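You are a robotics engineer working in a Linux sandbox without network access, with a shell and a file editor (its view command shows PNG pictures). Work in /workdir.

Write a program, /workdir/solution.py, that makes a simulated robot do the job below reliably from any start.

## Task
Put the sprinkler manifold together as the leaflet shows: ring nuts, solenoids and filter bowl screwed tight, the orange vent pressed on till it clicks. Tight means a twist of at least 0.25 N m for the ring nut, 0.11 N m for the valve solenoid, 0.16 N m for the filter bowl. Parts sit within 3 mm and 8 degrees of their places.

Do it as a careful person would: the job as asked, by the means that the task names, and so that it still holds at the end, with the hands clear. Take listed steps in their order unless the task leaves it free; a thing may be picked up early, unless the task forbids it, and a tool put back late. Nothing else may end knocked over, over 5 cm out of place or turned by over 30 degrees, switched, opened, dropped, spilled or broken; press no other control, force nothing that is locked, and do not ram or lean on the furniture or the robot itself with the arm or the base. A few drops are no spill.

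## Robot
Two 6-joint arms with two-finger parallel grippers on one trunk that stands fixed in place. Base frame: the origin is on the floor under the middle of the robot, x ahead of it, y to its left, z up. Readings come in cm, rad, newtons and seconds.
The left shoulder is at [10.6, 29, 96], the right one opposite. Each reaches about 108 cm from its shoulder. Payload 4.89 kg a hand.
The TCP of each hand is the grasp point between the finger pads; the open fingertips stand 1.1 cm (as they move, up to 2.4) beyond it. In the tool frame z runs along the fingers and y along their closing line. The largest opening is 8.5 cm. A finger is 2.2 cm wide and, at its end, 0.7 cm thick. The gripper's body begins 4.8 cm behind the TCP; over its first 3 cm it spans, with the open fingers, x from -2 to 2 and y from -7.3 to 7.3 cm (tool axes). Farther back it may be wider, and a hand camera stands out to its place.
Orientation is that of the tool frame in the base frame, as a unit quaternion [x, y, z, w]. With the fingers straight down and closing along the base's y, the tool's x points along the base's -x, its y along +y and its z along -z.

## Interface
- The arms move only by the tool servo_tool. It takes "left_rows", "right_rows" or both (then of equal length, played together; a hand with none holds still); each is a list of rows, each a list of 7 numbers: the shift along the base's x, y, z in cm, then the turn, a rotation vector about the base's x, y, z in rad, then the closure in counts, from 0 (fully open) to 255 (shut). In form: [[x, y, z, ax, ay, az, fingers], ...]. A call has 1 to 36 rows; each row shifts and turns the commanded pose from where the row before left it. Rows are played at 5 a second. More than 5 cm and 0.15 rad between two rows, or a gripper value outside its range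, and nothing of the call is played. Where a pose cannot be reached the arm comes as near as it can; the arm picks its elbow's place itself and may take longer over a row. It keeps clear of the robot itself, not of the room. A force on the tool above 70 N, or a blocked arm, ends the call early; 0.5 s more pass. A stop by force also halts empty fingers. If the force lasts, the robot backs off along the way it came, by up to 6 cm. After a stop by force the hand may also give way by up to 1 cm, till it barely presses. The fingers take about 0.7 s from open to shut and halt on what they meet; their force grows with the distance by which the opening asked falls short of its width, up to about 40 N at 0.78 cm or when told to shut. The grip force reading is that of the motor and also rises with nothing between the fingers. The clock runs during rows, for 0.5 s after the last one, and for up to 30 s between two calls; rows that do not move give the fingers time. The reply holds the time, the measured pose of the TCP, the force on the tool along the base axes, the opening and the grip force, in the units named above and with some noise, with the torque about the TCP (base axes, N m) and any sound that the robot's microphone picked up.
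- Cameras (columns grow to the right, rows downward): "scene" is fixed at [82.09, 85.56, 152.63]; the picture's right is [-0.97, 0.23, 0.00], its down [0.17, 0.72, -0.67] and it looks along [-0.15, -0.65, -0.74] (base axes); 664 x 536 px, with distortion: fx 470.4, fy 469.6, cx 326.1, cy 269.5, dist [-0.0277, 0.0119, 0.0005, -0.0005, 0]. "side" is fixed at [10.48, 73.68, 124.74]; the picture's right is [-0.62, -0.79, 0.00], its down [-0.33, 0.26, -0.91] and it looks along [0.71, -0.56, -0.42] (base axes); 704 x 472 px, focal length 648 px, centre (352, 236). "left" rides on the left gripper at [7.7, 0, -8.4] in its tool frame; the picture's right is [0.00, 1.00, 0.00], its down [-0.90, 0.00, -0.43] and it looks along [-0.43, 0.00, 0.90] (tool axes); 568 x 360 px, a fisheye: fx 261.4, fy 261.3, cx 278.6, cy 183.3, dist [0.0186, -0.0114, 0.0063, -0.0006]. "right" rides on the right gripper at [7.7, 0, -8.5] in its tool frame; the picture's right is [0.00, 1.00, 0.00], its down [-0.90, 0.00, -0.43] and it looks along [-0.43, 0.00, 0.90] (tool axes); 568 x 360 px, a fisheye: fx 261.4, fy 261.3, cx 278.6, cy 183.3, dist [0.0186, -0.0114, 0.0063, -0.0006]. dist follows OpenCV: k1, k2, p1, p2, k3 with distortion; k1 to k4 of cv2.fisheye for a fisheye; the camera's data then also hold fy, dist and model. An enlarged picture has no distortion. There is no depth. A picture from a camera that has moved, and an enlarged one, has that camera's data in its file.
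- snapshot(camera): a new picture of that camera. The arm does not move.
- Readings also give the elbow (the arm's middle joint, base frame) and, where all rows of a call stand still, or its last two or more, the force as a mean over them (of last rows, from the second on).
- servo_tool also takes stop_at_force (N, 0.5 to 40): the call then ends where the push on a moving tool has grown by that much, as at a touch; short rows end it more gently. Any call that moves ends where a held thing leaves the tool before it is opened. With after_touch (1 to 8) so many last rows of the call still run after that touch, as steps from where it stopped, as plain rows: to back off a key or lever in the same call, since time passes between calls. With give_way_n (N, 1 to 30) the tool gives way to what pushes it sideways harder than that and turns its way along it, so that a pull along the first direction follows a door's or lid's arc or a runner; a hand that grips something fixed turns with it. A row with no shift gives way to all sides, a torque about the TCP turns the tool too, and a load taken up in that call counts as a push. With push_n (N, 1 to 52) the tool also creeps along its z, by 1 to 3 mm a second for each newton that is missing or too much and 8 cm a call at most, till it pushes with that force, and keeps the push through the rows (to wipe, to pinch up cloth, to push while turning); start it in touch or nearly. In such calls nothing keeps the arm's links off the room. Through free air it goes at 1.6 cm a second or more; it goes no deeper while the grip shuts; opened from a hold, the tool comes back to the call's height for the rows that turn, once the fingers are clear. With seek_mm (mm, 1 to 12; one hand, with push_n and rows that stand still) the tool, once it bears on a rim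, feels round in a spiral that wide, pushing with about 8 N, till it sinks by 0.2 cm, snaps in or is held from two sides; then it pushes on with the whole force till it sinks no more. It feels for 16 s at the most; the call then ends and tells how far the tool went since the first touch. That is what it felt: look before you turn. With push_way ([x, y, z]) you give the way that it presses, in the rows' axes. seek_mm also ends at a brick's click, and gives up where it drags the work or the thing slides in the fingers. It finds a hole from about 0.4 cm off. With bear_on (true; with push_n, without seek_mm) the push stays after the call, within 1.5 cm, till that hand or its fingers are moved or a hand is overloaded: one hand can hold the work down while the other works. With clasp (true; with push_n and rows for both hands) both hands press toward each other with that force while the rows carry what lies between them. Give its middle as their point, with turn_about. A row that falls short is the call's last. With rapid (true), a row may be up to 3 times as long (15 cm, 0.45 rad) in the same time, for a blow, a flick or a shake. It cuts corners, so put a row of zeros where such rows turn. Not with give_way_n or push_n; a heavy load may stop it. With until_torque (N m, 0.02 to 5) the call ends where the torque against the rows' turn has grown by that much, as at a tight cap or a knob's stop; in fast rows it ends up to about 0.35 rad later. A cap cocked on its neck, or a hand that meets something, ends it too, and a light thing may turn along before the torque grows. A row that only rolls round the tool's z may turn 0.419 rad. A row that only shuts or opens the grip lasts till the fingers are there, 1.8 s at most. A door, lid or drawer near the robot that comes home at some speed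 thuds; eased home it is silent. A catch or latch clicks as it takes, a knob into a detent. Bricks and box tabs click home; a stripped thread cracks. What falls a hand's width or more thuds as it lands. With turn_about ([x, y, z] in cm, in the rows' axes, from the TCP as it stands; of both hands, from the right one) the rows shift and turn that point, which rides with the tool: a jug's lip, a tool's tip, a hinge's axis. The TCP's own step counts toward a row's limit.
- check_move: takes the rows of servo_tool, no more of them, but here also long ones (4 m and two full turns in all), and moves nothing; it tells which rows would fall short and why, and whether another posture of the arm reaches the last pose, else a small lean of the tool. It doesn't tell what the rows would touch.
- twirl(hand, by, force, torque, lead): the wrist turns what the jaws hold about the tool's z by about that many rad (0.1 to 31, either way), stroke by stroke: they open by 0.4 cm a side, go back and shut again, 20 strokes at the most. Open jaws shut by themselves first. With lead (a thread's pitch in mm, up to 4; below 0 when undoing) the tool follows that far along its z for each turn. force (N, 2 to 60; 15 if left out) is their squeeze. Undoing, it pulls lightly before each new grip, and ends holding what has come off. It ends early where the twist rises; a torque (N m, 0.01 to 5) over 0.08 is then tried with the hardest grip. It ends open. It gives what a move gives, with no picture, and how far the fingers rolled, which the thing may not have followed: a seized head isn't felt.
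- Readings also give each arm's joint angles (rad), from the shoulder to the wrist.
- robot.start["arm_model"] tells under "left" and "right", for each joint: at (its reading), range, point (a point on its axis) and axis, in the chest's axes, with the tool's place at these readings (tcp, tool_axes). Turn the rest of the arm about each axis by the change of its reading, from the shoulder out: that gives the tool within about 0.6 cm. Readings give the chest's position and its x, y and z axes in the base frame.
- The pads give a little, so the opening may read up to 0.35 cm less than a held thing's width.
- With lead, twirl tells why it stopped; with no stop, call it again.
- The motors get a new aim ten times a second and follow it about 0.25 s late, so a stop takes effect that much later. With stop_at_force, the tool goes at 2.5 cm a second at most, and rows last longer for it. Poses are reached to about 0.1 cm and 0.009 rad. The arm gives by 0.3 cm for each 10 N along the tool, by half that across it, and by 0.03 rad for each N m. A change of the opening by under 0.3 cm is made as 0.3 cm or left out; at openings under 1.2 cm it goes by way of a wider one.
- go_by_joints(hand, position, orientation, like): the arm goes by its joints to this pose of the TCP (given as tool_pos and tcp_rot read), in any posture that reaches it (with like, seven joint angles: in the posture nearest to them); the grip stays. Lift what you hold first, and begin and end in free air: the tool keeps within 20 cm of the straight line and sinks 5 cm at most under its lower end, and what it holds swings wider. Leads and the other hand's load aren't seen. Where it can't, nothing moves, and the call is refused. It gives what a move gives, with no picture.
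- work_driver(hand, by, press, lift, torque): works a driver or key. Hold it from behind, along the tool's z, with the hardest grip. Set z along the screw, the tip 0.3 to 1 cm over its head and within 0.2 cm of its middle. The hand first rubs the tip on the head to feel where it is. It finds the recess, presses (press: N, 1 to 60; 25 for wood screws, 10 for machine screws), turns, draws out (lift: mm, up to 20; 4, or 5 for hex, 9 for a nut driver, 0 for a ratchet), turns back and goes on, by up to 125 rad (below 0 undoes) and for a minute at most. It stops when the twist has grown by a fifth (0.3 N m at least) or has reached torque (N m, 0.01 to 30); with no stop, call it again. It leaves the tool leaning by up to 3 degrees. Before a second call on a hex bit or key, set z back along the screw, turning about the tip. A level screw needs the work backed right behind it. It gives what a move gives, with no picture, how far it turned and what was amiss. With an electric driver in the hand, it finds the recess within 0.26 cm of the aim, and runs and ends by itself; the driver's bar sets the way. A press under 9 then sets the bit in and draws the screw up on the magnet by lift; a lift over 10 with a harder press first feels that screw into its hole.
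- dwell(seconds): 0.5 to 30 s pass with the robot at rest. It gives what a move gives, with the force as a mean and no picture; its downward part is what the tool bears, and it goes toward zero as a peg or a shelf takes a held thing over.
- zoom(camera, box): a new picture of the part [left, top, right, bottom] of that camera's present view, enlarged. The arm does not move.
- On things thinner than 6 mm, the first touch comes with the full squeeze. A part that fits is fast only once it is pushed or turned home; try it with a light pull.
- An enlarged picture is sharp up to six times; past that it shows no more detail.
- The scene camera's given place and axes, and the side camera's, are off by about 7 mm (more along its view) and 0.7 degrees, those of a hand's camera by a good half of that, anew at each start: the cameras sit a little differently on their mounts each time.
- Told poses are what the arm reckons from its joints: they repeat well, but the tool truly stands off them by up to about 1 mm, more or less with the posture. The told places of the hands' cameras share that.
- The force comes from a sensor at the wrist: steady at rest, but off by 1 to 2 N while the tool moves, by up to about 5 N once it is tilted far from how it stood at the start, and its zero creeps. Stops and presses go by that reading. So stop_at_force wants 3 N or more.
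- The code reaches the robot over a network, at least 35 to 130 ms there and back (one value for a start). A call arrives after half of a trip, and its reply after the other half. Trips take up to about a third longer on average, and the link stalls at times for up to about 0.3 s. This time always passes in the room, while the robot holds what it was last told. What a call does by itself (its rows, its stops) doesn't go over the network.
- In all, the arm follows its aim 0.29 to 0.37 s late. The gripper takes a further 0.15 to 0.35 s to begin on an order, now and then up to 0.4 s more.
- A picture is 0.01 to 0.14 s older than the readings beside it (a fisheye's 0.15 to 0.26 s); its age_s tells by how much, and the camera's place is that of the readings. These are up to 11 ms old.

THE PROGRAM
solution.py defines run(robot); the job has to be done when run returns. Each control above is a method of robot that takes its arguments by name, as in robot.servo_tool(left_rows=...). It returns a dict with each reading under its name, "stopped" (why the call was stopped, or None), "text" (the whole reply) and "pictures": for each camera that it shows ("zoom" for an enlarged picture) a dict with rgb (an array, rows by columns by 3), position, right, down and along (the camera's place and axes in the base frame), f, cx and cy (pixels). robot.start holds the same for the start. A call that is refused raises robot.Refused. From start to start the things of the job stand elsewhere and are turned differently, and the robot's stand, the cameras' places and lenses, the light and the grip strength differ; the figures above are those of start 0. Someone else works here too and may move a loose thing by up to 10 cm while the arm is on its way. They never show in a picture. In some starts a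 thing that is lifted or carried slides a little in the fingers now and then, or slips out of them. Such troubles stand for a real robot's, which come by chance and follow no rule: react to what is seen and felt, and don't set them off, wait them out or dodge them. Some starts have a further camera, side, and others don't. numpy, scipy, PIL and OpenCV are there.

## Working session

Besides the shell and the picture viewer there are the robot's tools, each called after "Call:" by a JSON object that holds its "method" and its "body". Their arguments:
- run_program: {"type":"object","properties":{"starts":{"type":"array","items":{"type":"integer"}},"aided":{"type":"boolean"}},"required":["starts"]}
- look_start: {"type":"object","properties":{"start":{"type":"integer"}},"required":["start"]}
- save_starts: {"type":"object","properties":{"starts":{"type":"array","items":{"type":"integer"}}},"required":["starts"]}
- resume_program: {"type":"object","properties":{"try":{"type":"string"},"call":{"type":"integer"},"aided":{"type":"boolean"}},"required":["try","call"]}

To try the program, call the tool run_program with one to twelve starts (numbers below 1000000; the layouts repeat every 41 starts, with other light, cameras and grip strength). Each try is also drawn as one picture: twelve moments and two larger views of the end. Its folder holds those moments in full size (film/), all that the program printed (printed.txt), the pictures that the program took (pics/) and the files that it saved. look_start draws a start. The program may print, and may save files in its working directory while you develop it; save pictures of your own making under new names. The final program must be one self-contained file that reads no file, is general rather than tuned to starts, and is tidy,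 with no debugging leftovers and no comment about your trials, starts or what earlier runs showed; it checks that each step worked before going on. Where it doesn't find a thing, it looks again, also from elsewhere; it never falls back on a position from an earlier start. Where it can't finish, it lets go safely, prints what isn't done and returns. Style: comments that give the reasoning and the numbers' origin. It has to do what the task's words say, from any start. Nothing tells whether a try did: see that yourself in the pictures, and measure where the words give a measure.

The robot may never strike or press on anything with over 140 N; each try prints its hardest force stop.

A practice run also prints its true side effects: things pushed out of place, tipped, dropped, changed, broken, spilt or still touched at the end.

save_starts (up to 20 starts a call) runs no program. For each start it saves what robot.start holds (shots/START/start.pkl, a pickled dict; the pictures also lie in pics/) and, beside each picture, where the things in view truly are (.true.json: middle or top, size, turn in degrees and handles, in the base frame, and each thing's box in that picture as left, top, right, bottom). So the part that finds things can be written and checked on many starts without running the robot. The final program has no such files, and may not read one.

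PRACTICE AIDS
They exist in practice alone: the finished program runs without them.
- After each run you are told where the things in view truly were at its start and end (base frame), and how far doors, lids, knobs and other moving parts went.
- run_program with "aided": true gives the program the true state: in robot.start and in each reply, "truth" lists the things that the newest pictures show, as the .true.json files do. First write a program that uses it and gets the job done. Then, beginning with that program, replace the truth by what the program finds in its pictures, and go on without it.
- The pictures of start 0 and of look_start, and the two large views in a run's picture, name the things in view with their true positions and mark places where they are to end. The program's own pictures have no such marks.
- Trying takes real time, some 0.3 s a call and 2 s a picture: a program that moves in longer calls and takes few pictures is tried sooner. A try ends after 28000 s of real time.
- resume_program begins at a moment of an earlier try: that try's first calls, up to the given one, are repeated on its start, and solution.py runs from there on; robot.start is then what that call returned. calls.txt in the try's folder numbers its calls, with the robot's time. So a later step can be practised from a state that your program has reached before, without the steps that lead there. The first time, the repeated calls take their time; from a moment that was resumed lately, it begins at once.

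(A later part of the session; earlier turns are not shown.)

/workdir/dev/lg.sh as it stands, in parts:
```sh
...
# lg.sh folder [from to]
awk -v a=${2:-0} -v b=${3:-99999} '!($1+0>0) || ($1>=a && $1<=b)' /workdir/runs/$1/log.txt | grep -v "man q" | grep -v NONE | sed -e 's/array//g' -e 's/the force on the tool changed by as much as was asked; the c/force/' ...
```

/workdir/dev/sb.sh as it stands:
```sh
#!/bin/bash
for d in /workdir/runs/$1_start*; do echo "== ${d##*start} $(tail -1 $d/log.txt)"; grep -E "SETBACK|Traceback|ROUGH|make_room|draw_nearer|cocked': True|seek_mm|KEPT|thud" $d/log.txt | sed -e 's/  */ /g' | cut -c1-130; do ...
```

```bash
cd /workdir; dev/sb.sh 032; grep -n "=====" runs/032_start123/log.txt; awk '/===== filter screen/,/===== air vent/' runs/032_start123/log.txt | sed -e 's/array//g' -e 's/the force on the tool changed by as much as was asked; the c/force/' -e 's/  */ /g' | cut -c1-190
```

```text
== 123   1831 c837 end; cpu 193 MB 355 1 2 fitted 13
 156 c67 ~ servo {'push_n': 6, 'seek_mm': 3} it sank and bears again, or is held from two sides; the comm ['the left tool went sin
 182 c85 !!!!! SETBACK the diaphragm is not where it was
 1346 c615 !!!!! SETBACK the part has turned in the fingers
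 1438 c665 ~ servo {'stop_at_force': 4} the force on the tool changed by as much as was asked; the c ['heard: thud'] [73.74 26.89 
 1443 c667 ~ servo {'push_n': 6, 'seek_mm': 3} it sank and bears again, or is held from two sides; the comm ['the left tool went s
 1478 c681 ~ servo {'push_n': 6, 'seek_mm': 3} it sank and bears again, or is held from two sides; the comm ['the left tool went s
 1520 c692 ~ servo {'push_n': 6, 'seek_mm': 3} None ['the left tool went since the first touch: [-0.53, 0.36, -0.15]'] [73.38 27.7
 1660 c743 !!!!! SETBACK the part slipped out of the fingers
== 126   1604 c708 end; cpu 168 MB 354 1 2 fitted 13
 112 c48 draw_nearer
== 143   1601 c715 end; cpu 151 MB 359 1 2 fitted 13
 338 c172 ~ servo {'push_n': 6, 'seek_mm': 3} it sank and bears again, or is held from two sides; the comm ['the left tool went si
 456 c232 ~ servo {'push_n': 6, 'seek_mm': 3} it sank and bears again, or is held from two sides; the comm ['the left tool went si
 1555 c692 ~ servo {'push_n': 6, 'seek_mm': 3} it sank and bears again, or is held from two sides; the comm ['the left tool went s
== 148   1663 c733 end; cpu 159 MB 353 1 2 fitted 13
 255 c121 ~ servo {'push_n': 6, 'seek_mm': 3} it sank and bears again, or is held from two sides; the comm ['the left tool went si
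 315 c152 ~ servo {'push_n': 6, 'seek_mm': 3} it sank and bears again, or is held from two sides; the comm ['the left tool went si
== 149   1849 c809 end; cpu 188 MB 360 1 2 fitted 13
 204 c94 ~ servo {'push_n': 6, 'seek_mm': 3} it sank and bears again, or is held from two sides; the comm ['the left tool went sin
 430 c214 ~ servo {'push_n': 6, 'seek_mm': 3} it sank and bears again, or is held from two sides; the comm ['the left tool went si
 630 c291 !!!!! SETBACK the ring nut is not where it was
 1440 c631 !!!!! SETBACK the manifold is not where it was
== 150   2022 c915 end; cpu 221 MB 353 1 2 fitted 13
 234 c111 !!!!! SETBACK the part slipped out of the fingers
 984 c448 !!!!! SETBACK the part has turned in the fingers
 1094 c504 !!!!! SETBACK the part slipped out of the fingers
 1157 c539 pick left ROUGH hand tilt 15 held [ 0. -0.06 1.9 ] lean 90 w4.8
== 171   1648 c771 end; cpu 171 MB 357 1 2 fitted 13
 234 c116 ~ servo {'push_n': 6, 'seek_mm': 3} it sank and bears again, or is held from two sides; the comm ['the left tool went si
 632 c316 !!!!! SETBACK the part slipped out of the fingers
 1606 c748 ~ servo {'push_n': 6, 'seek_mm': 3} it sank and bears again, or is held from two sides; the comm ['the left tool went s
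== 212   1690 c731 end; cpu 151 MB 356 1 2 fitted 13
4:    85 c44 ===== diaphragm
17:   167 c76 ===== diaphragm
38:   284 c138 ===== spring
50:   336 c168 ===== spring
68:   429 c218 ===== bonnet
80:   483 c248 ===== bonnet
92:   545 c280 ===== ring nut
109:   697 c337 ===== ring nut
126:   857 c394 ===== solenoid
151:  1053 c481 ===== solenoid
176:  1256 c568 ===== filter screen
187:  1307 c596 ===== filter bowl
237:  1635 c730 ===== air vent
 1256 c568 ===== filter screen
 1268 c574 examine filter screen left OK [87.26 57.35 78.13] tilt 0 e0.93 c0.74 err (([-0.14, -0.05, 0.03]), 0) pic166
 1268 c574 pick left SEAT hand tilt 0 held [0. 0. 2.88] lean 0 w2.2
 1273 c577 pre e0.98 c0.65 d [ 0.02 0.01 -0.01] err (([-0.14, -0.05, 0.03]), 0) gap 3.24 pic169
 1281 c581 load e0.88 d [-0.02 -0.01 -0.02] turned 0.3 tilt 0 err(tool) (([ 0.08, -0.02, 0.05]), 1) gap 2.11 pic170
 1289 c584 load e0.90 d [ 0. 0.01 -0.01] turned 0.0 tilt 0 err(tool) (([ 0.13, -0.05, -0.02]), 1) gap 2.11 pic171
 1289 c585 man q0.66 d [0.06 0.03 0. ] -0.17 [0.09 0. 3.53] pic171
 1296 c587 ~ servo {'stop_at_force': 4} force [] [73.67 27.01 84.75] F [ 0.4 -0.2 1.6] Mz 0.02 gap 2.11
 1296 c587 lowered [73.62 26.93 81.89] low 5.05 rest 5.0 tilt 0
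 1307 c596 man q0.60 d [ 0. -0.01 0.04] 0.12 [0.09 0.01 3.49] pic173
 1307 c596 examine filter screen left OK [73.56 26.96 82.01] tilt 0 e0.74 c0.42 err (([-0.14, -0.04, 0.11]), 0) seat [0. 0.04 0.09] pic173
 1307 c596 ===== filter bowl
 1324 c604 examine filter bowl right OK [ 90.83 -16.14 78.6 ] tilt 0 e0.74 c0.86 err (([-0.17, 0.06, 0.1 ]), 0) pic176
 1324 c604 pick right stage hand tilt 30 held [0.78 0. 2.41] lean -30 w3.75
 1331 c608 pre e0.90 c0.88 d [ 0.01 0.01 -0.01] err (([-0.17, 0.06, 0.1 ]), 0) gap 4.87 pic179
 1339 c612 load e0.73 d [-0.03 -0.01 -0.03] turned 0.0 tilt 0 err(tool) (([ 0.01, 0.12, -0.03]), 0) gap 3.65 pic180
 1339 c612 set_down
 1346 c615 load e0.47 d [1. 0.01 0.47] turned 5.8 tilt 6 err(tool) (([ 0.15, 0.18, -0.27]), 5) gap 3.65 pic181
 1346 c615 !!!!! SETBACK the part has turned in the fingers
filter bowl: the part has turned in the fingers
 1346 c615 set_down
 1352 c619 load e0.78 d [ 0. 0. -0.01] turned 0.1 tilt 0 err(tool) (([ 0.2 , 0.09, -0.28]), 1) gap 3.65 pic182
 1356 c621 ~ servo {'stop_at_force': 4} force [] [88.44 8.09 80.84] F [0.2 0.2 1.8] Mz -0.01 gap 3.65
 1356 c621 lowered [87.98 8.03 77.57] low 0.28 rest 5.65 tilt 0
 1359 c623 search
 1383 c639 man q0.65 d [ 0.03 0.06 -0.03] -0.25 [ 0.06 -0.05 3.52] pic186
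 1383 c639 parts ven(93,-8) bow(88,8)
 1395 c645 man q0.65 d [-0.03 -0.07 -0. ] 0.23 [0.09 0.02 3.52] pic190
 1395 c645 examine filter bowl left NONE [73.54 26.89 83. ] tilt 0 e0.28 c-1.00 err (([-14.76, 18.89, 5.7 ]), 0) seat [-0.02 -0.03 0.62] pic190
 1405 c651 examine filter bowl left OK [88.19 7.97 77.32] tilt 0 e0.90 c0.69 err (([-0.11, -0.03, 0.02]), 0) pic193
 1405 c651 pick left SEAT hand tilt 0 held [0. 0. 2.62] lean 0 w3.75
 1412 c655 pre e0.97 c0.55 d [ 0.02 -0.05 -0.05] err (([-0.11, -0.03, 0.02]), 0) gap 4.92 pic196
 1420 c659 load e0.69 d [ 0.07 -0.01 0.03] turned 0.2 tilt 0 err(tool) (([ 0.15, -0.06, -0.04]), 0) gap 3.6 pic197
 1427 c662 load e0.34 d [-0.01 -0.01 0. ] turned 0.4 tilt 0 err(tool) (([ 0.11, -0.2 , -2.09]), 2) gap 3.6 pic198
 1427 c663 man q0.57 d [-0.01 0.03 0. ] -0.04 [ 0.1 -0. 3.51] pic198
 1438 c665 ~ servo {'stop_at_force': 4} force ['heard: thud'] [73.74 26.89 87.67] F [-0.1 0. -1.8] Mz 0.0 gap 3.6
 1438 c665 lowered [73.55 26.99 85.02] low 7.72 rest 5.65 tilt 0
 1440 c666 ~ servo {'push_n': 6} None [] [73.73 26.88 87.66] F [-1.8 0.3 5.6] Mz 0.04 gap 3.6
 1443 c667 ~ servo {'push_n': 6, 'seek_mm': 3} it sank and bears again, or is held from two sides; the comm ['the left tool went since the first touch: [-0.03, 0.01, -0.01]'] [73.7 26.89 87.
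 1453 c672 load e0.33 d [0.2 0.01 1.54] turned 0.6 tilt 1 err(tool) (([ 0.37, -0.09, -0.52]), 0) gap 3.6 pic200
 1453 c673 man q0.68 d [-0. -0.06 0.01] 0.01 [0.1 0.06 3.5 ] pic200
 1457 c675 load e0.74 d [ 0.01 -0. -0. ] turned 0.0 tilt 0 err(tool) (([ 0.3 , -0.08, -0.51]), 1) gap 3.6 pic202
 1457 c676 man q0.64 d [0.01 0.03 0. ] 0.03 [0.09 0.03 3.5 ] pic202
 1470 c679 ~ servo {'stop_at_force': 4} force [] [73.87 27.13 87.67] F [ 0.4 -0.1 0.9] Mz 0.01 gap 3.6
 1470 c679 lowered [73.5 26.81 83.49] low 6.19 rest 5.65 tilt 0
 1473 c680 ~ servo {'push_n': 6} None [] [73.88 27.13 87.66] F [-3.6 -0.5 5.5] Mz 0.02 gap 3.6
 1478 c681 ~ servo {'push_n': 6, 'seek_mm': 3} it sank and bears again, or is held from two sides; the comm ['the left tool went since the first touch: [0.04, 0.03, -0.01]'] [73.92 27.17 87.
 1486 c686 load e0.78 d [-0.01 0.02 -0. ] turned 0.6 tilt 1 err(tool) (([ 0.34, -0.12, -0.48]), 0) gap 3.6 pic204
 1486 c687 man q0.69 d [ 0.07 0.15 -0.03] -0.49 [ 0.02 -0.02 3.53] pic204
 1499 c690 ~ servo {'stop_at_force': 4} force [] [73.87 27.52 88.19] F [0.2 0. 1.2] Mz 0.01 gap 3.6
 1499 c690 lowered [73.69 27.04 84.02] low 6.72 rest 5.65 tilt 0
 1502 c691 ~ servo {'push_n': 6} None [] [73.89 27.49 88.13] F [ 0.7 -1.1 2.1] Mz 0.02 gap 3.6
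 1520 c692 ~ servo {'push_n': 6, 'seek_mm': 3} None ['the left tool went since the first touch: [-0.53, 0.36, -0.15]'] [73.38 27.77 87.5 ] F [-1.4 0.6 8.8] Mz 0.01 gap 3.6
 1532 c701 man q0.64 d [-0.39 0.52 0. ] 1.14 [0.12 0.06 3.53] pic206
 1532 c701 examine filter bowl left OK [73.14 27.57 82.96] tilt 0 e0.84 c0.86 err (([-0.06, -0.03, -0.04]), 0) seat [0. 0.02 0.59] pic206
 1532 c701 screw {'cocked': False}
 1543 c705 pre e0.93 c0.80 d [ 0.05 -0.03 -0.06] err (([-0.06, -0.03, -0.04]), 0) gap 4.92 pic209
 1602 c709 ~ twirl {'by': 15, 'force': 15, 'torque': 0.128, 'lead': 3} the twist at the wrist rose to the torque asked for ['fingers rolled: 11.432', 'strokes: 6'] [73.22 27.62 85.39] F [0.6
 1627 c723 twists 0.01* 0.27
 1635 c730 man q0.69 d [-0. -0.01 0. ] 0.04 [0.12 0.07 3.53] pic210
 1635 c730 examine filter bowl left OK [73.13 27.55 82.37] tilt 0 e0.82 c0.85 err (([-0.07, -0.05, -0.03]), 0) seat [ 0. 0.01 -0.01] pic210
 1635 c730 ===== air vent
```

```bash
cd /workdir/dev; cat t_pics.py; python3 t_pics.py 032:123:197,198,199,200,201,202; cat ../src/d_arm.py
```

```text
from ev import *
import sys
ims=[]
for a in sys.argv[1:]:
    run,start,ns=a.split(':'); R=Run(int(run),int(start)); ims+=[label(np.array(Image.open(R.files[int(n)]).convert('RGB'))[...,::-1].copy(),f'{start}:{n}') for n in ns.split(',')]
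mont(ims,min(4,len(ims)),'/workdir/tmp/m.png',400)


# ---------------------------------------------------------------- the arms

FINGERS_DOWN = np.diag([-1.0, 1.0, -1.0])   # with the camera on the robot's side
JOINTS = [0, 1, 3, 4, 5, 6]                 # the third of the seven readings is no joint
APPROACH = 4.0   # the last stretch to a grasp, and the first away from it, runs along the fingers
SPARE = 1.1      # how much wider than the part the fingers are on that stretch


def hand_axes(yaw, pitch):
    """Fingers down, turned by `yaw`; a pitch below 0 swings them away from the camera's side."""
    return spin(yaw) @ FINGERS_DOWN @ turn(np.multiply.outer(pitch, [0, 1.0, 0]))


class Arm:
    """One arm with its gripper and camera. The right one is the left one's mirror image."""

    def __init__(self, robot, side, bench):
        self.robot, self.side, self.bench = robot, side, bench
        self.reply = robot.start
        self.camera = Camera(robot.start["pictures"][side], self.reading("tool_pos"), self.axes)
        self.closure = 0
        self.load, self.width = None, 0.0   # the held part, in the tool frame, and its width at the pads
        self.firm_gap = 0.0                 # the opening that was read when it was gripped
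        self.clicked = False
        self.aim = self.at, self.axes

        model = robot.start["arm_model"][side]
        points, axes, self.limits = (np.array(model[key])[JOINTS] for key in ("point", "axis", "range"))
        chest = np.array(robot.start["chest axes"])
        self.base = robot.start["chest position"] + points[0] @ chest
        self.own_axes = chest.T * [1, np.sign(points[0, 1]), 1]
        self.upper, self.fore = np.linalg.norm(np.cross(np.diff(points[1:4], axis=0), axes[1]), axis=1)
        self.offset = abs((points[5] - points[0]) @ axes[1])
        self.link = abs((points[5] - points[4]) @ axes[4])
        self.hand = abs((model["tcp"] - points[4]) @ axes[5])

    def reading(self, name):
        return np.array(self.reply[f"{self.side}_{name}"], float)

    @property
    def at(self):
        return self.reading("tool_pos") + self.axes @ self.camera.tool_error

    @property
    def axes(self):
        return Rotation.from_quat(self.reading("tcp_rot")).as_matrix()

    @property
    def gap(self):
        return float(self.reading("finger_gap"))

    @property
    def joints(self):
        return self.reading("joint angles")[JOINTS]

    # ---- kinematics, in the posture with the elbow up

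    def solve(self, at, axes):
        """Joint angles for poses of the TCP; NaN where one is out of reach or near a joint's end."""
        x, z = axes[..., 0] @ self.own_axes, axes[..., 2] @ self.own_axes
        wrist = (at - self.base) @ self.own_axes - self.hand * z
        with np.errstate(invalid="ignore"):
            heading = (np.arctan2(wrist[..., 1], wrist[..., 0])
                       + np.arcsin(self.offset / np.hypot(wrist[..., 0], wrist[..., 1]).clip(self.offset)))
            out, across = np.moveaxis(spin(heading), -1, 0)[:2]
            link = unit(np.cross(z, across))
            end = wrist - self.link * link
            ahead, high = dot(end, out), end[..., 2]
            elbow = np.arccos((ahead ** 2 + high ** 2 - self.upper ** 2 - self.fore ** 2)
                              / (2 * self.upper * self.fore))
            shoulder = np.arctan2(ahead, high) - np.arctan2(self.fore * np.sin(elbow),
                                                            self.upper + self.fore * np.cos(elbow))
            joints = np.stack([-heading, shoulder, elbow, shoulder + elbow + np.arctan2(link[..., 2], dot(link, out)),
                               np.pi / 2 + np.arcsin(dot(z, across)),
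                               np.arctan2(dot(np.cross(link, x), z), -dot(link, x))], -1)
        good = ((joints > self.limits[:, 0] + 0.07) & (joints < self.limits[:, 1] - 0.07)).all(-1)
        good &= np.abs(dot(z, across)) < 0.88   # beyond, two wrist axes line up and whip round
        return np.where(good[..., None], joints, np.nan)

    def forward(self, joints):
        """The TCP's place and axes, and the middles of the bulky wrist joints."""
        out, across = np.moveaxis(spin(-joints[..., 0]), -1, 0)[:2]
        shoulder, elbow, pitch, swing, roll = np.moveaxis(joints[..., None], -2, 0)[1:]
        slope = shoulder + elbow
        end = (self.upper * (np.sin(shoulder) * out + np.cos(shoulder) * UP)
               + self.fore * (np.sin(slope) * out + np.cos(slope) * UP))
        link = np.cos(slope - pitch) * out - np.sin(slope - pitch) * UP
        z = np.sin(swing) * np.cross(across, link) - np.cos(swing) * across
        x = np.sin(roll) * np.cross(z, link) - np.cos(roll) * link
        wrist = end - self.offset * across + self.link * link
        points = np.stack([wrist + self.hand * z, end, wrist - self.link * link, wrist], -2)
        points = points @ self.own_axes.T + self.base
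        x, z = x @ self.own_axes.T, z @ self.own_axes.T
        return points[..., 0, :], np.stack([x, np.cross(z, x), z], -1), points[..., 1:, :]

    def wrist_room(self, joints):
        """How far balls of 7 cm round the wrist joints are above the bench and its things."""
        shell = np.r_[[-7 * UP], 5 * circle(6) - 5 * UP]
        points = self.forward(joints)[2][..., None, :] + shell
        return self.bench.headroom(points, self.bench.wide).min(-1)

    def strain(self, at, axes):
        """A cost for poses: more toward full stretch and the roll's ends, endless in impossible ones."""
        joints = self.solve(at, axes) if len(at) else np.zeros((0, 6))
        good = ~np.isnan(joints[:, 0])
        if good.any():
            good[good] = self.wrist_room(joints[good]) > 0
        return np.where(good, 2 * np.maximum(0, 0.45 - joints[:, 2]) + 0.03 * joints[:, 5] ** 2, np.inf)

    # ---- moving

    def call(self, control, **arguments):
        try:
            self.reply = getattr(self.robot, control)(**arguments)
        except self.robot.Refused as refusal:
            raise Setback(f"the robot refused: {refusal}") from refusal
        self.aim = self.at, self.axes
        self.clicked |= "heard: snap" in self.reply["text"]
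        return self.reply["stopped"]

    def play(self, places, axes, still=0, **options):
        """Goes through these poses; returns why it was stopped, if it was."""
        places, axes = np.r_[[self.aim[0]], places], np.r_[[self.aim[1]], axes]
        shifts = np.diff(places - axes @ self.camera.tool_error, axis=0)
        rows = np.r_[np.c_[shifts, turn_between(axes[:-1], axes[1:])], np.zeros((still, 6))]
        rows = [row + [self.closure] for row in rows.tolist()]
        for first in range(0, len(rows), 36):   # the most that one call takes
            stopped = self.call("servo_tool", **{f"{self.side}_rows": rows[first:first + 36]}, **options)
            if stopped:
                return stopped
        # Rows add to the commanded pose, round which the arm settles within about 1 mm. Going
        # on from the readings alone would add that scatter to the next move.
        miss, twist = self.at - places[-1], turn_between(axes[-1], self.axes)
        if np.linalg.norm(miss) < 0.25 and np.linalg.norm(twist) < 0.02:
            self.aim = places[-1] + 0.3 * miss, turn(0.3 * twist) @ axes[-1]
        return None

    def glide(self, at, axes=None, step=3.0, still=0, **options):
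        """Moves the TCP along a straight line."""
        start, start_axes = self.aim
        twist = np.zeros(3) if axes is None else turn_between(start_axes, axes)
        count = int(max(np.linalg.norm(at - start) / step, np.linalg.norm(twist) / 0.12)) + 1
        shares = np.arange(1, count + 1)[:, None] / count
        return self.play(start + shares * (at - start), turn(shares * twist) @ start_axes, still, **options)

    def swing(self, start, goal, step):
        """Poses along a straight way in joint angles, at most `step` and 0.135 rad apart (0.15 is the limit)."""
        for count in itertools.count(max(1, int(np.abs(goal - start).max() / 0.15))):
            joints = np.linspace(start, goal, count + 1)
            at, axes, _ = self.forward(joints)
            if (np.linalg.norm(np.diff(at, axis=0), axis=1).max() < step
                    and np.linalg.norm(turn_between(axes[:-1], axes[1:]), axis=1).max() < min(0.135, step / 15)):
                return joints, at, axes

    def raised(self, at, axes, height):
        """A place at least this high over `at`, drawn toward the shoulder as far as reach demands."""
        inward = unit((self.base - at) * [1, 1, 0])
        places = np.r_[at[:2], max(at[2], height)] + np.arange(0, 30, 0.5)[:, None] * inward
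        joints = self.solve(places, np.broadcast_to(axes, (len(places), 3, 3)))
        first = np.argmax(~np.isnan(joints[:, 0]))
        return places[first], joints[first]

    def route(self, at, axes, step):
        """Poses from over the hand's to over this one, as low as is safe, and the room to spare at each."""
        outline, lowest = np.vstack(hand_points(round(self.gap, 1))), 0
        if self.load:
            outline = np.r_[outline, self.load.skin[::9]]
        elif np.linalg.norm((at - self.at)[:2]) > 6:
            # Parts may have been moved unseen, so the empty hand passes over the tallest of them anywhere.
            lowest = self.bench.level + self.bench.BOARD + BOWL.height + 0.5
        for height in np.arange(min(self.at[2], at[2]), 118, 1.5):
            (leave, start), (arrive, goal) = self.raised(*self.aim, height), self.raised(at, axes, height)
            if np.isnan(start[0]):
                start = self.joints
            if np.isnan(goal[0]):
                continue
            joints, places, turns = self.swing(start, goal, step)
            # The model is a few mm off the readings; both ends are bent onto the poses that are meant.
            shares = np.linspace(0, 1, len(places))[:, None]
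            places = places + (1 - shares) * (leave - places[0]) + shares * (arrive - places[-1])
            turns = turn((1 - shares) * turn_between(turns[0], self.aim[1])) @ turns
            swept = carried(outline, places, turns)
            room = np.minimum(self.bench.headroom(swept, self.bench.wide) - 1.5, self.wrist_room(joints))
            if room.min() > 0 and swept[..., 2].min() > lowest:
                return places, turns, room
        raise Setback("no free way for the arm")

    def travel(self, at, axes, still=0):
        """Goes up, across and down to a pose.

        A part is carried slowly and hugs what lies below: if it falls, it neither flies nor rolls far.
        """
        step = 1.3 if self.load else 4.3   # cm a row; 5 is the limit
        places, turns, room = self.route(at, axes, step)
        if self.load:
            needs, count = places[:, 2] - room, np.arange(len(places))
            needs[[0, -1]] = np.maximum(needs[[0, -1]], [self.aim[0][2], at[2]])
            low = np.c_[places[:, :2], (needs - step * np.abs(count - count[:, None])).max(1)]
            if not np.isnan(self.solve(low, turns)).any():
                places = low
        if np.linalg.norm(places[0] - self.aim[0]) > 0.3:
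            self.expect_free(self.glide(places[0], step=min(step, 3)))
        there = np.linalg.norm(places[-1] - at) < 0.01
        self.expect_free(self.play(places[1:], turns[1:], still * there))
        if not there:
            stopped = self.glide(at, axes, 0.6, still, stop_at_force=10)
            if stopped:
                self.glide(places[-1], step=1.3)
            self.expect_free(stopped)

    def expect_free(self, stopped):
        """Checks after a move that nothing was in its way and that the load is still held."""
        if self.load and (self.gap < 0.7 * self.firm_gap or "left the tool" in str(stopped)):
            self.load = None
            raise Setback("the part slipped out of the fingers")
        if stopped:
            raise Setback(f"the {self.side} arm was stopped: {stopped}")

    def grip(self, gap):
        """Sets the opening; 0 squeezes with full force."""
        closure = int(np.clip(255 * (1 - gap / WIDEST), 0, 255))
        if closure != self.closure or abs(self.gap - gap) > 0.3:
            self.closure = closure
            self.glide(self.aim[0], still=1)

    def squeeze(self):
        self.grip(0)
        self.firm_gap = self.gap
        if not 0.8 * self.width - 0.15 < self.gap < self.width + 0.4:   # rubber gives by a sixth
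            self.let_go()
            raise Setback("the fingers did not close on what they were meant to")

    def let_go(self, spare=SPARE):
        """Opens a little, and draws back along the fingers."""
        self.grip(self.width + spare)
        self.load = None
        self.glide(self.aim[0] - APPROACH * self.axes[:, 2], step=0.8)

    def lower(self, distance):
        """Goes down till the held part touches. At 0.6 cm a second the late stop adds some 6 N."""
        self.glide(self.aim[0] - distance * UP, step=0.12, stop_at_force=4)
        self.expect_free(None)

    def twist(self, readings=1):
        """The mean torque about the vertical, at rest; one reading is up to 0.03 N m off."""
        values = [self.reading("moment")[2]]
        while len(values) < readings:
            self.call("dwell", seconds=0.5)
            values.append(self.reading("moment")[2])
        return np.mean(values)

    def park(self):
        """Waits high up before its own shoulder, out of the other arm's way and sight."""
        place = self.base + self.own_axes @ [46, 2, 12]
        if np.linalg.norm(self.at - place) > 2:
            self.travel(place, FINGERS_DOWN)

    # ---- looking

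    def zoom(self, box):
        picture = self.robot.zoom(camera=self.side, box=[int(round(edge)) for edge in box])["pictures"]["zoom"]
        return View(picture, self.camera)

    def look(self, point, radius):
        """An enlarged picture of a ball round `point`. The lens maps angles evenly to pixels."""
        camera = self.camera
        local = ((point - self.at) @ self.axes - camera.at) @ camera.axes
        centre = unit(local[:2]) * angle_between(local, UP) * camera.focal + camera.centre
        half = min(camera.focal * np.arctan(radius / np.linalg.norm(local)), 160)
        centre = centre.clip(half, camera.size - half)
        return self.zoom(np.r_[centre - half, centre + half]).hide_hand(self.gap)

    def measure_load(self):
        """Sees how the part lies in the fingers, in which it may slide; returns the picture."""
        view = self.look(self.load.carried(self.at, self.axes).middle, self.load.kind.size + 1.5)
        part, match = fit_held(self.load, view, min(1, self.gap / self.width))
        if match > 0.3:   # 0.5 to 0.9 where it fits
            self.load = part
        return view

    def viewpoints(self, point, distance, yaws, pitches, aside=0.0, above=0.2):
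        """Poses that show `point` so many rad off the picture's middle, and their cost."""
        axes = hand_axes(yaws, pitches)
        sight = self.camera.axes @ unit([np.tan(aside), -np.tan(above), 1])
        at = point - dot(axes, (self.camera.at + np.multiply.outer(distance, sight))[..., None, :])
        room = self.bench.headroom(carried(np.vstack(hand_points(WIDEST)), at, axes), self.bench.wide)
        return at, axes, self.strain(at, axes) + np.where(room > 1.5, 0, np.inf)

    def visit(self, at, axes, point, radius):
        # A picture is up to 0.26 s old and the arm 0.37 s late, hence the rows that stand still.
        self.travel(at, axes, still=3)
        return self.look(point, radius)

    def heading(self, point):
        return np.arctan2(point[..., 1] - self.base[1], point[..., 0] - self.base[0])

    def look_closely(self, point, radius, turned=0.0):
        """Three pictures, about 35 degrees apart, from a hand turned by about `turned`."""
        self.grip(WIDEST)
        turns, pitches = np.array(list(itertools.product(np.arange(-2.4, 2.5, 0.4), (0, -0.2, -0.4, -0.6, -0.8)))).T
        for distance in (22, 27, 33):
            sets = [self.viewpoints(point, distance, self.heading(point) + turns, pitches, *offsets)
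                    for offsets in ((-0.3, 0.0), (0.3, 0.0), (0.0, 0.42))]
            costs = sum(cost for _, _, cost in sets) + np.abs(turns - turned) - 2 * pitches
            best = costs.argmin()
            if np.isfinite(costs[best]):
                return [self.visit(at[best], axes[best], point, radius) for at, axes, _ in sets]
        raise Setback("no place to look from")

    def look_round(self, point, radius):
        """Up to six pictures with the hand turned and tilted in ways as different as reach allows."""
        turns, pitches, distances = np.array(list(itertools.product(
            np.arange(-2.1, 2.2, 0.35), (0.3, 0, -0.3, -0.6, -0.8), (24, 30)))).T
        at, axes, costs = self.viewpoints(point, distances, self.heading(point) + turns, pitches)
        at, axes, turns = (values[np.isfinite(costs)] for values in (at, axes, turns))
        chosen = [np.abs(turns).argmin()]
        while len(chosen) < min(6, len(at)):
            apart = [np.linalg.norm(axes - axes[i], axis=1) @ [1, 1, 2.5] for i in chosen]
            chosen.append(np.min(apart, 0).argmax())
        return [self.visit(at[i], axes[i], point, radius) for i in sorted(chosen, key=lambda i: turns[i])]

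    def survey(self, shift=0.0):
        """Wide pictures of this arm's half of the bench, from 40 cm above it."""
        self.grip(WIDEST)
        places = {"left": [(84, 62), (72, 48), (82, 34), (72, 18)], "right": [(80, -26), (70, -12), (72, 4)]}
        views = []
        for x, y in places[self.side]:
            at = self.raised(np.array([x - abs(shift), y + shift, 0]), FINGERS_DOWN, self.bench.level + 31)[0]
            self.travel(at, FINGERS_DOWN, still=3)
            views.append(self.zoom([self.camera.centre[0] - 160, 0, self.camera.centre[0] + 160, 320]))
        if self.camera.wood is None:
            self.camera.align_to_pads(views)
            self.camera.wood = self.bench.commonest_tone(views)
        return [view.hide_hand(WIDEST) for view in views]
```

View /workdir/tmp/m.png

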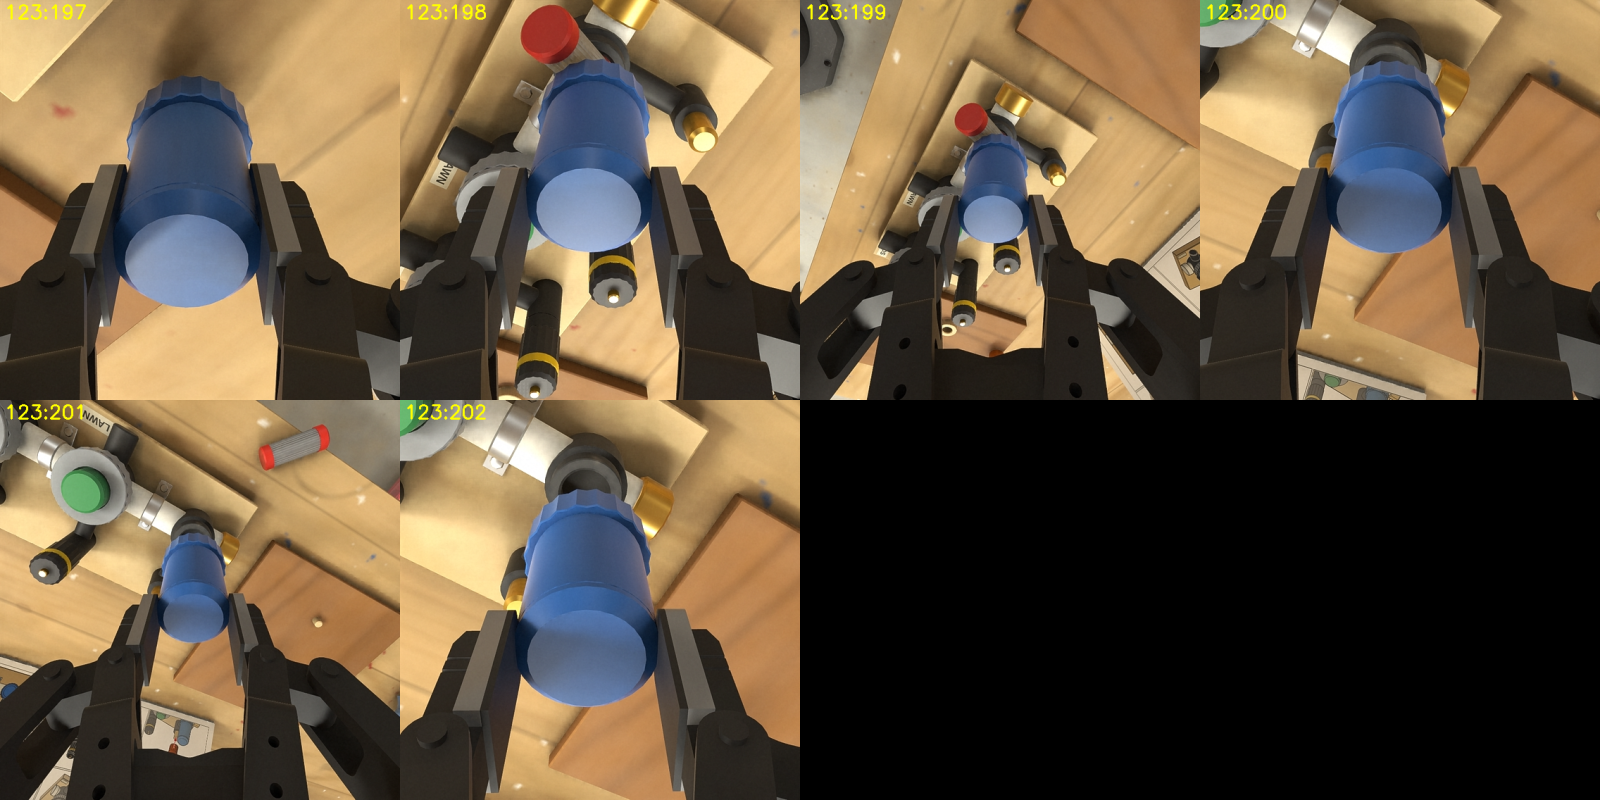

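```bash
cd /workdir; cp -r src src_bak_2105; cat src/b_vision.py
```

```text
# ---------------------------------------------------------------- seeing

# Colours as log(red/green), log(blue/green) and log(brightness), each less that of the bench's
# wood in the same camera, which takes out its cast and gain: the mean, then the spread.
COLOURS = [
    ("wood", (0.0, 0.0, -0.1), (0.04, 0.07, 0.4)),
    ("board", (0.12, -0.03, -0.45), (0.04, 0.07, 0.35)),
    ("maroon", (0.52, 0.22, -0.55), (0.1, 0.07, 0.4)),
    ("red", (0.9, 0.16, -0.6), (0.19, 0.13, 0.45)),
    ("orange", (0.47, -0.48, -0.6), (0.11, 0.2, 0.55)),
    ("orange", (0.2, -0.1, 0.07), (0.05, 0.12, 0.15)),   # washed out where the light falls on it
    ("yellow", (0.0, -0.9, -0.3), (0.09, 0.3, 0.4)),
    ("brass", (0.08, -0.55, -0.6), (0.1, 0.25, 0.55)),
    ("green", (-0.77, -0.13, -0.6), (0.17, 0.11, 0.45)),
    ("blue", (-0.62, 0.77, -0.6), (0.17, 0.1, 0.55)),
    ("grey", (-0.18, 0.33, -0.15), (0.055, 0.07, 0.4)),
    ("black", (-0.13, 0.3, -1.05), (0.07, 0.08, 0.35)),
    ("white", (-0.12, 0.27, 0.2), (0.07, 0.07, 0.3)),
    ("steel", (-0.12, 0.28, -0.15), (0.08, 0.09, 0.4)),
    ("mesh", (-0.12, 0.28, -0.2), (0.07, 0.08, 0.35)),
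    ("mesh", (0.01, 0.11, -0.62), (0.045, 0.04, 0.2)),   # where it mirrors the bench
]
WOODS = {"wood", "board"}


class Camera:
    """What is learnt about a hand's camera: how it truly sits, and how it shows the bench's wood."""

    def __init__(self, picture, tool_at, tool_axes):
        self.focal, self.centre = picture["f"], np.array([picture["cx"], picture["cy"]])
        self.size = np.array(picture["rgb"].shape[1::-1])
        # Its told place, in the tool frame.
        self.at = (picture["position"] - tool_at) @ tool_axes
        self.axes = tool_axes.T @ frame(picture["along"], picture["right"])
        self.error = np.zeros(6)        # shift and turn from its told place, in its own axes
        self.pad_error = np.zeros(6)    # the same as the pads alone tell it
        self.tool_error = np.zeros(3)   # the fingers' shift from their told place, in the tool frame
        self.wood = None

    def align_to_pads(self, views):
        """Finds the error from where the open pads show: up to 1 cm across the view, and 2.4 along it."""
        across, along = np.arange(-10, 11) * 0.1, np.arange(-16, 17) * 0.15
        shifts = np.array([(0, 0, 0), *itertools.product(across, across, along)])
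        support = sum(edge_support([PAD_EDGES], view.tool_at - shifts @ view.told_axes.T,
                                   np.tile(view.tool_axes, (len(shifts), 1, 1)), [view], 0.15) for view in views)
        fits = []
        for _ in range(8):
            shift = shifts[support.argmax()]
            support[np.linalg.norm(shifts - shift, axis=1) < 0.3] = -np.inf
            fits.append(fit_edges([PAD_EDGES], lambda x, view: (view.tool_at, view.tool_axes, x), np.zeros(6),
                                  [0.3, 0.3, 0.6] + [0.007] * 3, views, (0.2, 0.12, 0.08, 0.06), 0.1,
                                  first=np.r_[shift, 0, 0, 0]))
        self.error = self.pad_error = max(fits, key=lambda fit: fit[1])[0]

    def error_with(self, tool_error, twist):
        """The error for another turn of the camera, with the fingertips still showing where they do."""
        tips = (fingertip(0) * UP - self.at) @ self.axes
        seen = turn(-self.pad_error[3:]) @ (tips - self.pad_error[:3])
        return np.r_[tips + tool_error @ self.axes - turn(twist) @ seen, twist]


class View:
    """An enlarged picture, which is a pinhole view."""

    def __init__(self, picture, camera):
        self.rgb, self.camera = picture["rgb"], camera
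        self.size = np.array(self.rgb.shape[1::-1])
        self.focal = picture["f"]
        self.centre = np.array([picture["cx"], picture["cy"]]) - 0.5
        self.told_at = np.array(picture["position"], float)
        self.told_axes = frame(picture["along"], picture["right"])
        self.tool_axes = self.told_axes @ camera.axes.T
        self.tool_at = self.told_at + self.tool_axes @ (camera.tool_error - camera.at)
        self.matches = {}
        self.clear = np.pad(self.rgb[3:-3, 3:-3].max(-1) > 3, 3)   # the pixels that count

    def place(self, error=None):
        error = self.camera.error if error is None else error
        return self.told_at + self.told_axes @ error[:3], self.told_axes @ turn(error[3:])

    def project(self, points, error=None):
        at, axes = self.place(error)
        local = (points - at) @ axes
        return local[..., :2] / np.maximum(local[..., 2:], 0.3) * self.focal + self.centre

    def on_level(self, pixels, height):
        at, axes = self.place()
        rays = np.c_[(pixels - self.centre) / self.focal, np.ones(len(pixels))] @ axes.T
        return at + rays * (height - at[2]) / rays[:, 2:]

    def pick(self, pixels):
        """Row and column of these pixels; those outside the picture go to its border."""
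        pixels = (pixels + 0.5).clip(0, self.size - 1).astype(np.int32)
        return pixels[..., 1], pixels[..., 0]

    def hide(self, corners):
        """Leaves out of account what lies within the outline of these points."""
        at, axes = self.place()
        pixels = self.project(corners[(corners - at) @ axes[:, 2] > 0.3]).clip(-2e4, 2e4).astype(np.int32)
        if len(pixels):
            cv2.fillConvexPoly(self.clear.view(np.uint8), cv2.convexHull(pixels), 0)

    def hide_hand(self, gap):
        for box in finger_boxes(gap) + BODY_BOXES[:1]:
            corners = np.array(list(itertools.product(*box)))
            corners += 0.08 * np.sign(corners - corners.mean(0))
            self.hide(carried(corners, self.tool_at, self.tool_axes))
        return self

    def tones(self):
        """The three numbers by which colours are told apart; the 8 calms the grain of dark pixels."""
        red, green, blue = cv2.split(np.log(cv2.GaussianBlur(np.float32(self.rgb), (0, 0), 0.7) + 8))
        return np.array([red - green, blue - green, (red + green + blue) / 3])

    def likelihood(self, colour):
        """The log of a colour's likelihood, per pixel."""
        def of(means, spreads):
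            off = self.tones - np.float32(self.camera.wood + means)[:, None, None]
            off /= np.float32(spreads)[:, None, None]
            return -0.5 * (off * off).sum(0) - float(np.log(spreads).sum())

        return np.max([of(means, spreads) for name, means, spreads in COLOURS if name == colour], 0)

    def rival(self):
        """A flat chance of anything, or a part's colour where that fits far better: many are near alike."""
        best = np.float32(-1)
        for name in {name for name, _, _ in COLOURS} - WOODS:
            best = np.maximum(best, self.likelihood(name) - 3.5)
        return best

    def match(self, colour):
        """Per pixel, from 1 (surely this colour) to -1 (surely a wood or a rival); 0 where hidden."""
        if colour not in self.matches:
            rival = np.max([self.rival] + [self.likelihood(name) for name in WOODS - {colour}], 0)
            self.matches[colour] = np.int8((self.likelihood(colour) - rival).clip(-2.5, 2.5) * 50)   # to save memory
        return self.matches[colour] * self.clear / np.float32(125)

    def layers(self, kind):
        """The matches of a kind's colours, and last the penalty for those colours in its halo."""
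        own = [self.match(colour) for _, colour in kind.paint]
        return np.array(own + [-np.maximum(np.max(own, 0), 0)])

    def light(self):
        return cv2.GaussianBlur((self.rgb.astype(np.float32) / 255) ** 1.3, (0, 0), 0.8)

    def grain(self):
        """The edge at each pixel as a complex number: twice its normal's angle, and a strength up to 1."""
        slopes = cv2.Sobel(self.light, -1, 1, 0) + 1j * cv2.Sobel(self.light, -1, 0, 1)
        squares = (slopes ** 2).sum(-1) / (self.light.mean(-1) + 0.01) ** 1.5
        return squares / np.maximum(np.abs(squares), 0.4 ** 2)

    def nearest_edges(self, pixels, normals, span):
        """For each pixel the offset along its normal to a near, strong edge, and its strength."""
        steps = np.arange(-span - 1, span + 1.1, 0.5)
        along = normals[:, None, None, ::-1] * [-1, 1] * np.array([-3, -1.5, 0, 1.5, 3])[:, None]
        grid = pixels[:, None, None] + normals[:, None, None] * steps[:, None, None] + along
        grid = grid.astype(np.float32).reshape(len(pixels), -1, 2)
        profile = cv2.remap(self.light, grid, None, cv2.INTER_LINEAR, borderMode=cv2.BORDER_REPLICATE)
        profile = profile.reshape(len(pixels), -1, 5, 3).mean(2)
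        # Contrast relative to the light there, so that edges on black parts count as well.
        slope = np.linalg.norm(profile[:, 2:] - profile[:, :-2], axis=-1)
        slope *= 2.5 / (profile.mean((1, 2))[:, None] + 0.01) ** 0.75
        before, here, after, steps = slope[:, :-2], slope[:, 1:-1], slope[:, 2:], steps[2:-2]
        peaks = here * (here >= after) * (here > before)
        best = np.arange(len(pixels)), (np.sqrt(peaks) * np.exp(-(steps / span) ** 2)).argmax(1)
        bend = np.minimum(before - 2 * here + after, -1e-6)[best]
        return steps[best[1]] + (0.25 * (before - after)[best] / bend).clip(-0.5, 0.5), peaks[best]


def colour_scores(kind, middles, axes, views, layers):
    """For many poses at once: the area (cm2) that the pictures confirm, and the area in sight."""
    points, colours, areas = kind.dots
    confirmed, in_sight = 0, 0
    for view, layer in zip(views, layers):
        sight = unit(middles - view.place()[0])
        index = np.round(np.degrees(angle_between(axes, sight)) / 10).astype(int)
        spots = middles[:, None] + points[index] @ frame(axes, sight).transpose(0, 2, 1)
        rows, columns = view.pick(view.project(spots))
        confirmed += dot(layer[colours[index], rows, columns], areas[index])
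        in_sight += dot(view.clear[rows, columns] * (colours[index] < len(kind.paint)), areas[index])
    return confirmed, in_sight


def colour_quality(part, views):
    """The share of the part's colours that is where it should be, from -1 to 1."""
    layers = [view.layers(part.kind) for view in views]
    confirmed, in_sight = colour_scores(part.kind, part.middle[None], part.axis[None], views, layers)
    return confirmed[0] / max(in_sight[0], 1.0)


def search_colours(kind, views, middle, axes, reach, lean, penalty, random):
    """The few poses that explain the pictures' colours best, by a random search that narrows.

    One search begins from each of `axes`; those that are weak or repeat a better one are given
    up along the way. `reach` and `lean` are the first steps' size, and `penalty` rates poses by
    what else is known.
    """
    layers = [view.layers(kind) for view in views]
    middles = np.tile(middle, (len(axes), 1))
    for stage in range(16):
        count, tries = len(axes), max(30, 400 // len(axes))
        steps = random.normal(size=(2, count, tries, 3)) * random.uniform(0.2, 1, (2, count, tries, 1))
        steps[:, :, 0] = 0
        middles = (middles[:, None] + steps[0] * max(reach * 0.78 ** stage, 0.04)).reshape(-1, 3)
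        axes = unit(axes[:, None] + steps[1] * max(lean * 0.82 ** stage, 0.03)).reshape(-1, 3)
        scores = colour_scores(kind, middles, axes, views, layers)[0] / (kind.area * len(views))
        scores -= penalty(kind, middles, axes)
        best = scores.reshape(count, tries).argmax(1) + tries * np.arange(count)
        best = best[np.argsort(-scores[best])]
        if stage >= 4:
            repeats = np.tril(angle_between(axes[best, None], axes[best]) < 0.25, -1).any(1)
            best = best[~repeats][:max(4, count * 3 // 4)]
        middles, axes = middles[best], axes[best]
        if stage == 4:   # outlines are much the same end for end
            middles, axes = np.r_[middles, middles[:3]], np.r_[axes, -axes[:3]]
    return [Part(kind, middle, axis) for middle, axis in zip(middles, axes)]


SIGHT_STEPS = np.r_[0.06, 0.1, 0.15, np.arange(0.22, 1.2, 0.12), np.arange(1.3, 9, 0.3)]


def edges_in_sight(solids, origin, axes, view, error, step, covers):
    """Points on a body's edges that a picture shows, their pixels, normals there, and pixels per cm.

    `covers` are other solids, in the base frame, that may hide some of them.
    """
    eye = (view.place(error)[0] - origin) @ axes
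    points, tangents = map(np.vstack, zip(*[solid.edges(eye, step) for solid in solids]))
    pixels = view.project(carried(points, origin, axes), error)
    seen = view.clear[view.pick(pixels)]
    for solid, in_base in [(solid, False) for solid in solids] + [(solid, True) for solid in covers]:
        rays = points[seen, None] + unit(eye - points[seen])[:, None] * SIGHT_STEPS[:, None]
        seen[seen] = solid.distance(rays @ axes.T + origin if in_base else rays).min(1) > -0.045
    along = unit(view.project(carried(points + 0.01 * tangents, origin, axes), error) - pixels)
    return points[seen], pixels[seen], along[seen, ::-1] * [1, -1], view.focal / np.linalg.norm(eye - points.mean(0))


def edge_support(solids, origins, axes, views, step, covers=()):
    """For many poses near the first one, how well the pictures' edges run along the body's."""
    support = np.zeros(len(origins))
    for view in views:
        points, _, normals, scale = edges_in_sight(solids, origins[0], axes[0], view, None, step, covers)
        grain = np.dstack([view.grain.real, view.grain.imag]) * view.clear[..., None]
        grain = cv2.GaussianBlur(grain, (0, 0), 0.08 * scale) @ [1, 1j]
        for some in np.array_split(np.arange(len(origins)), len(origins) // 500 + 1):
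            pixels = view.pick(view.project(carried(points, origins[some], axes[some])))
            support[some] += (grain[pixels] @ (normals @ [1, -1j]) ** 2).real
    return support


def fit_edges(solids, pose, start, spread, views, spans, step, covers=(), first=None):
    """Moves a body till its edges lie on those in the pictures.

    `pose(x, view)` gives the body's origin and axes and the camera's error for the numbers x,
    which are expected within `spread` of `start`; the fit begins there, or at `first`. Edges are
    sought within each of `spans` (cm) in turn.
    Returns x and the share of the edges in sight that were met, within 0.4 mm or 0.7 pixels.
    """
    x, firmness, found = np.array(start if first is None else first, float), 1 / np.square(spread), []

    def misses(x):
        parts = []
        for view, points, targets, normals in found:
            origin, axes, error = pose(x, view)
            parts.append(dot(view.project(points @ axes.T + origin, error) - targets, normals))
        return np.concatenate(parts)

    for span in spans:
        found, trust, slack = [], [], []
        for view in views:
            origin, axes, error = pose(x, view)
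            points, pixels, normals, scale = edges_in_sight(solids, origin, axes, view, error, step, covers)
            if len(points) < 8:
                continue
            offsets, strengths = view.nearest_edges(pixels, normals, max(2.5, span * scale))
            found.append((view, points, pixels + normals * offsets[:, None], normals / scale))
            trust.append(np.minimum(1, strengths / 0.12) * (strengths > 0.04))
            slack += [max(0.04, 0.7 / scale)] * len(pixels)
        if not found:
            return x, 0.0
        trust = np.concatenate(trust)
        for narrowing in (2, 4, 6):
            miss = misses(x)
            slopes = np.array([(misses(x + nudge) - miss) / 1e-4 for nudge in 1e-4 * np.eye(len(x))]).T
            # Neighbouring points err together, so each counts as good to 1 mm only.
            weights = trust / (1 + (miss * narrowing / span) ** 2) ** 2 / 0.1 ** 2
            x = x - np.linalg.solve(slopes.T @ (slopes * weights[:, None]) + np.diag(firmness),
                                    slopes.T @ (weights * miss) + firmness * (x - start))
    return x, float(np.mean(trust * (np.abs(misses(x)) < slack)))


def fit_part(part, views, spread=(0.3, 0.3, 0.3, 0.15, 0.15), toward=(1.0, 0.013, 0.007), covers=()):
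    """Refines a pose by edges; `spread` is the doubt in shift and lean along the part's own axes."""
    axes = frame(part.axis, toward)

    def pose(x, view):
        return part.middle + axes @ x[:3], axes @ turn([x[3], x[4], 0]), view.camera.error

    x, quality = fit_edges([part.kind.solid], pose, np.zeros(5), spread, views,
                           (0.25, 0.18, 0.12, 0.08), 0.15, covers)
    middle, axes, _ = pose(x, views[0])
    return Part(part.kind, middle, axes[:, 2]), quality


# Directions to begin a search from when nothing is known of a part's axis.
ALL_WAYS = unit(np.vstack([[UP, -UP], circle(10), circle(5) + 1.1 * UP, circle(5) - 1.1 * UP]))


def best_pose(guesses, views, penalty, covers=()):
    """Refines guesses at a part's pose by edges; returns the best, and its edges' and colours' match.

    Colours hardly tell a part's ends apart, nor a small lean, and edges lock on to whatever is
    near. So the best guess is tried again the other way up, upright and leaning to four sides.
    """
    def tried(guess):
        lean = 0.002 if guess.axis is UP else 0.15
        part, edges = fit_part(guess, views, (0.3, 0.3, 0.3, lean, lean), covers=covers)
        colours = colour_quality(part, views)
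        doubt = penalty(part.kind, part.middle[None], part.axis[None])[0]
        return edges + colours - doubt, part, edges, colours

    results = [tried(guess) for guess in guesses]
    part = max(results, key=lambda result: result[0])[1]
    axes = [-part.axis, *unit(part.axis + 0.17 * circle(4) @ frame(part.axis).T)]
    if abs(part.axis[2]) > 0.8:
        axes.append(UP)
    results += [tried(Part(part.kind, part.middle, axis)) for axis in axes]
    return max(results, key=lambda result: result[0])[1:]


def fit_held(part, view, squash):
    """Measures a part that the pads hold; it is given and returned in the tool frame.

    They keep it in the plane between them, and leave `squash` of its width if it is of rubber.
    One picture tells little of depth, so a slide is believed only where it fits clearly better,
    and one across the fingers, which is the rarer kind, only where it fits far better.
    """
    def pose(x, view):
        axes = np.diag([1, squash, 1]) @ turn(x[..., 3:] * [0, 1, 0]) @ frame(part.axis)
        return view.tool_at + (part.middle + x[..., :3]) @ view.tool_axes.T, view.tool_axes @ axes, view.camera.error

    def doubt(x):
        across, _, along, lean = np.abs(x).T
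        return np.minimum(5 * across ** 2, 0.2) + 0.08 * along + 4 * lean / part.kind.size ** 3

    steps = np.arange(-10, 11)
    slides = np.array([(0, 0, 0, 0), *itertools.product(0.1 * steps, [0], 0.08 * np.arange(-10, 20), 0.06 * steps)])
    support = edge_support([part.kind.solid], *pose(slides, view)[:2], [view], 0.1)
    scores = support / support.max() - doubt(slides)
    in_line, straight = np.abs(slides[:, 0]) < 0.15, slides[:, 3] == 0
    best = {np.where(among, scores, -1).argmax() for among in (True, in_line, straight, in_line & straight)}
    results = []
    for start in slides[list(best | {0})]:
        x, edges = fit_edges([part.kind.solid], pose, start, (0.08, 0.08, 0.06, 0.025), [view],
                             (0.25, 0.18, 0.12, 0.08), 0.1)
        moved = Part(part.kind, part.middle + x[:3], turn([0, x[3], 0]) @ part.axis)
        results.append((moved, edges - doubt(x) - 0.07 * start.any()))
    return max(results, key=lambda result: result[1])
```

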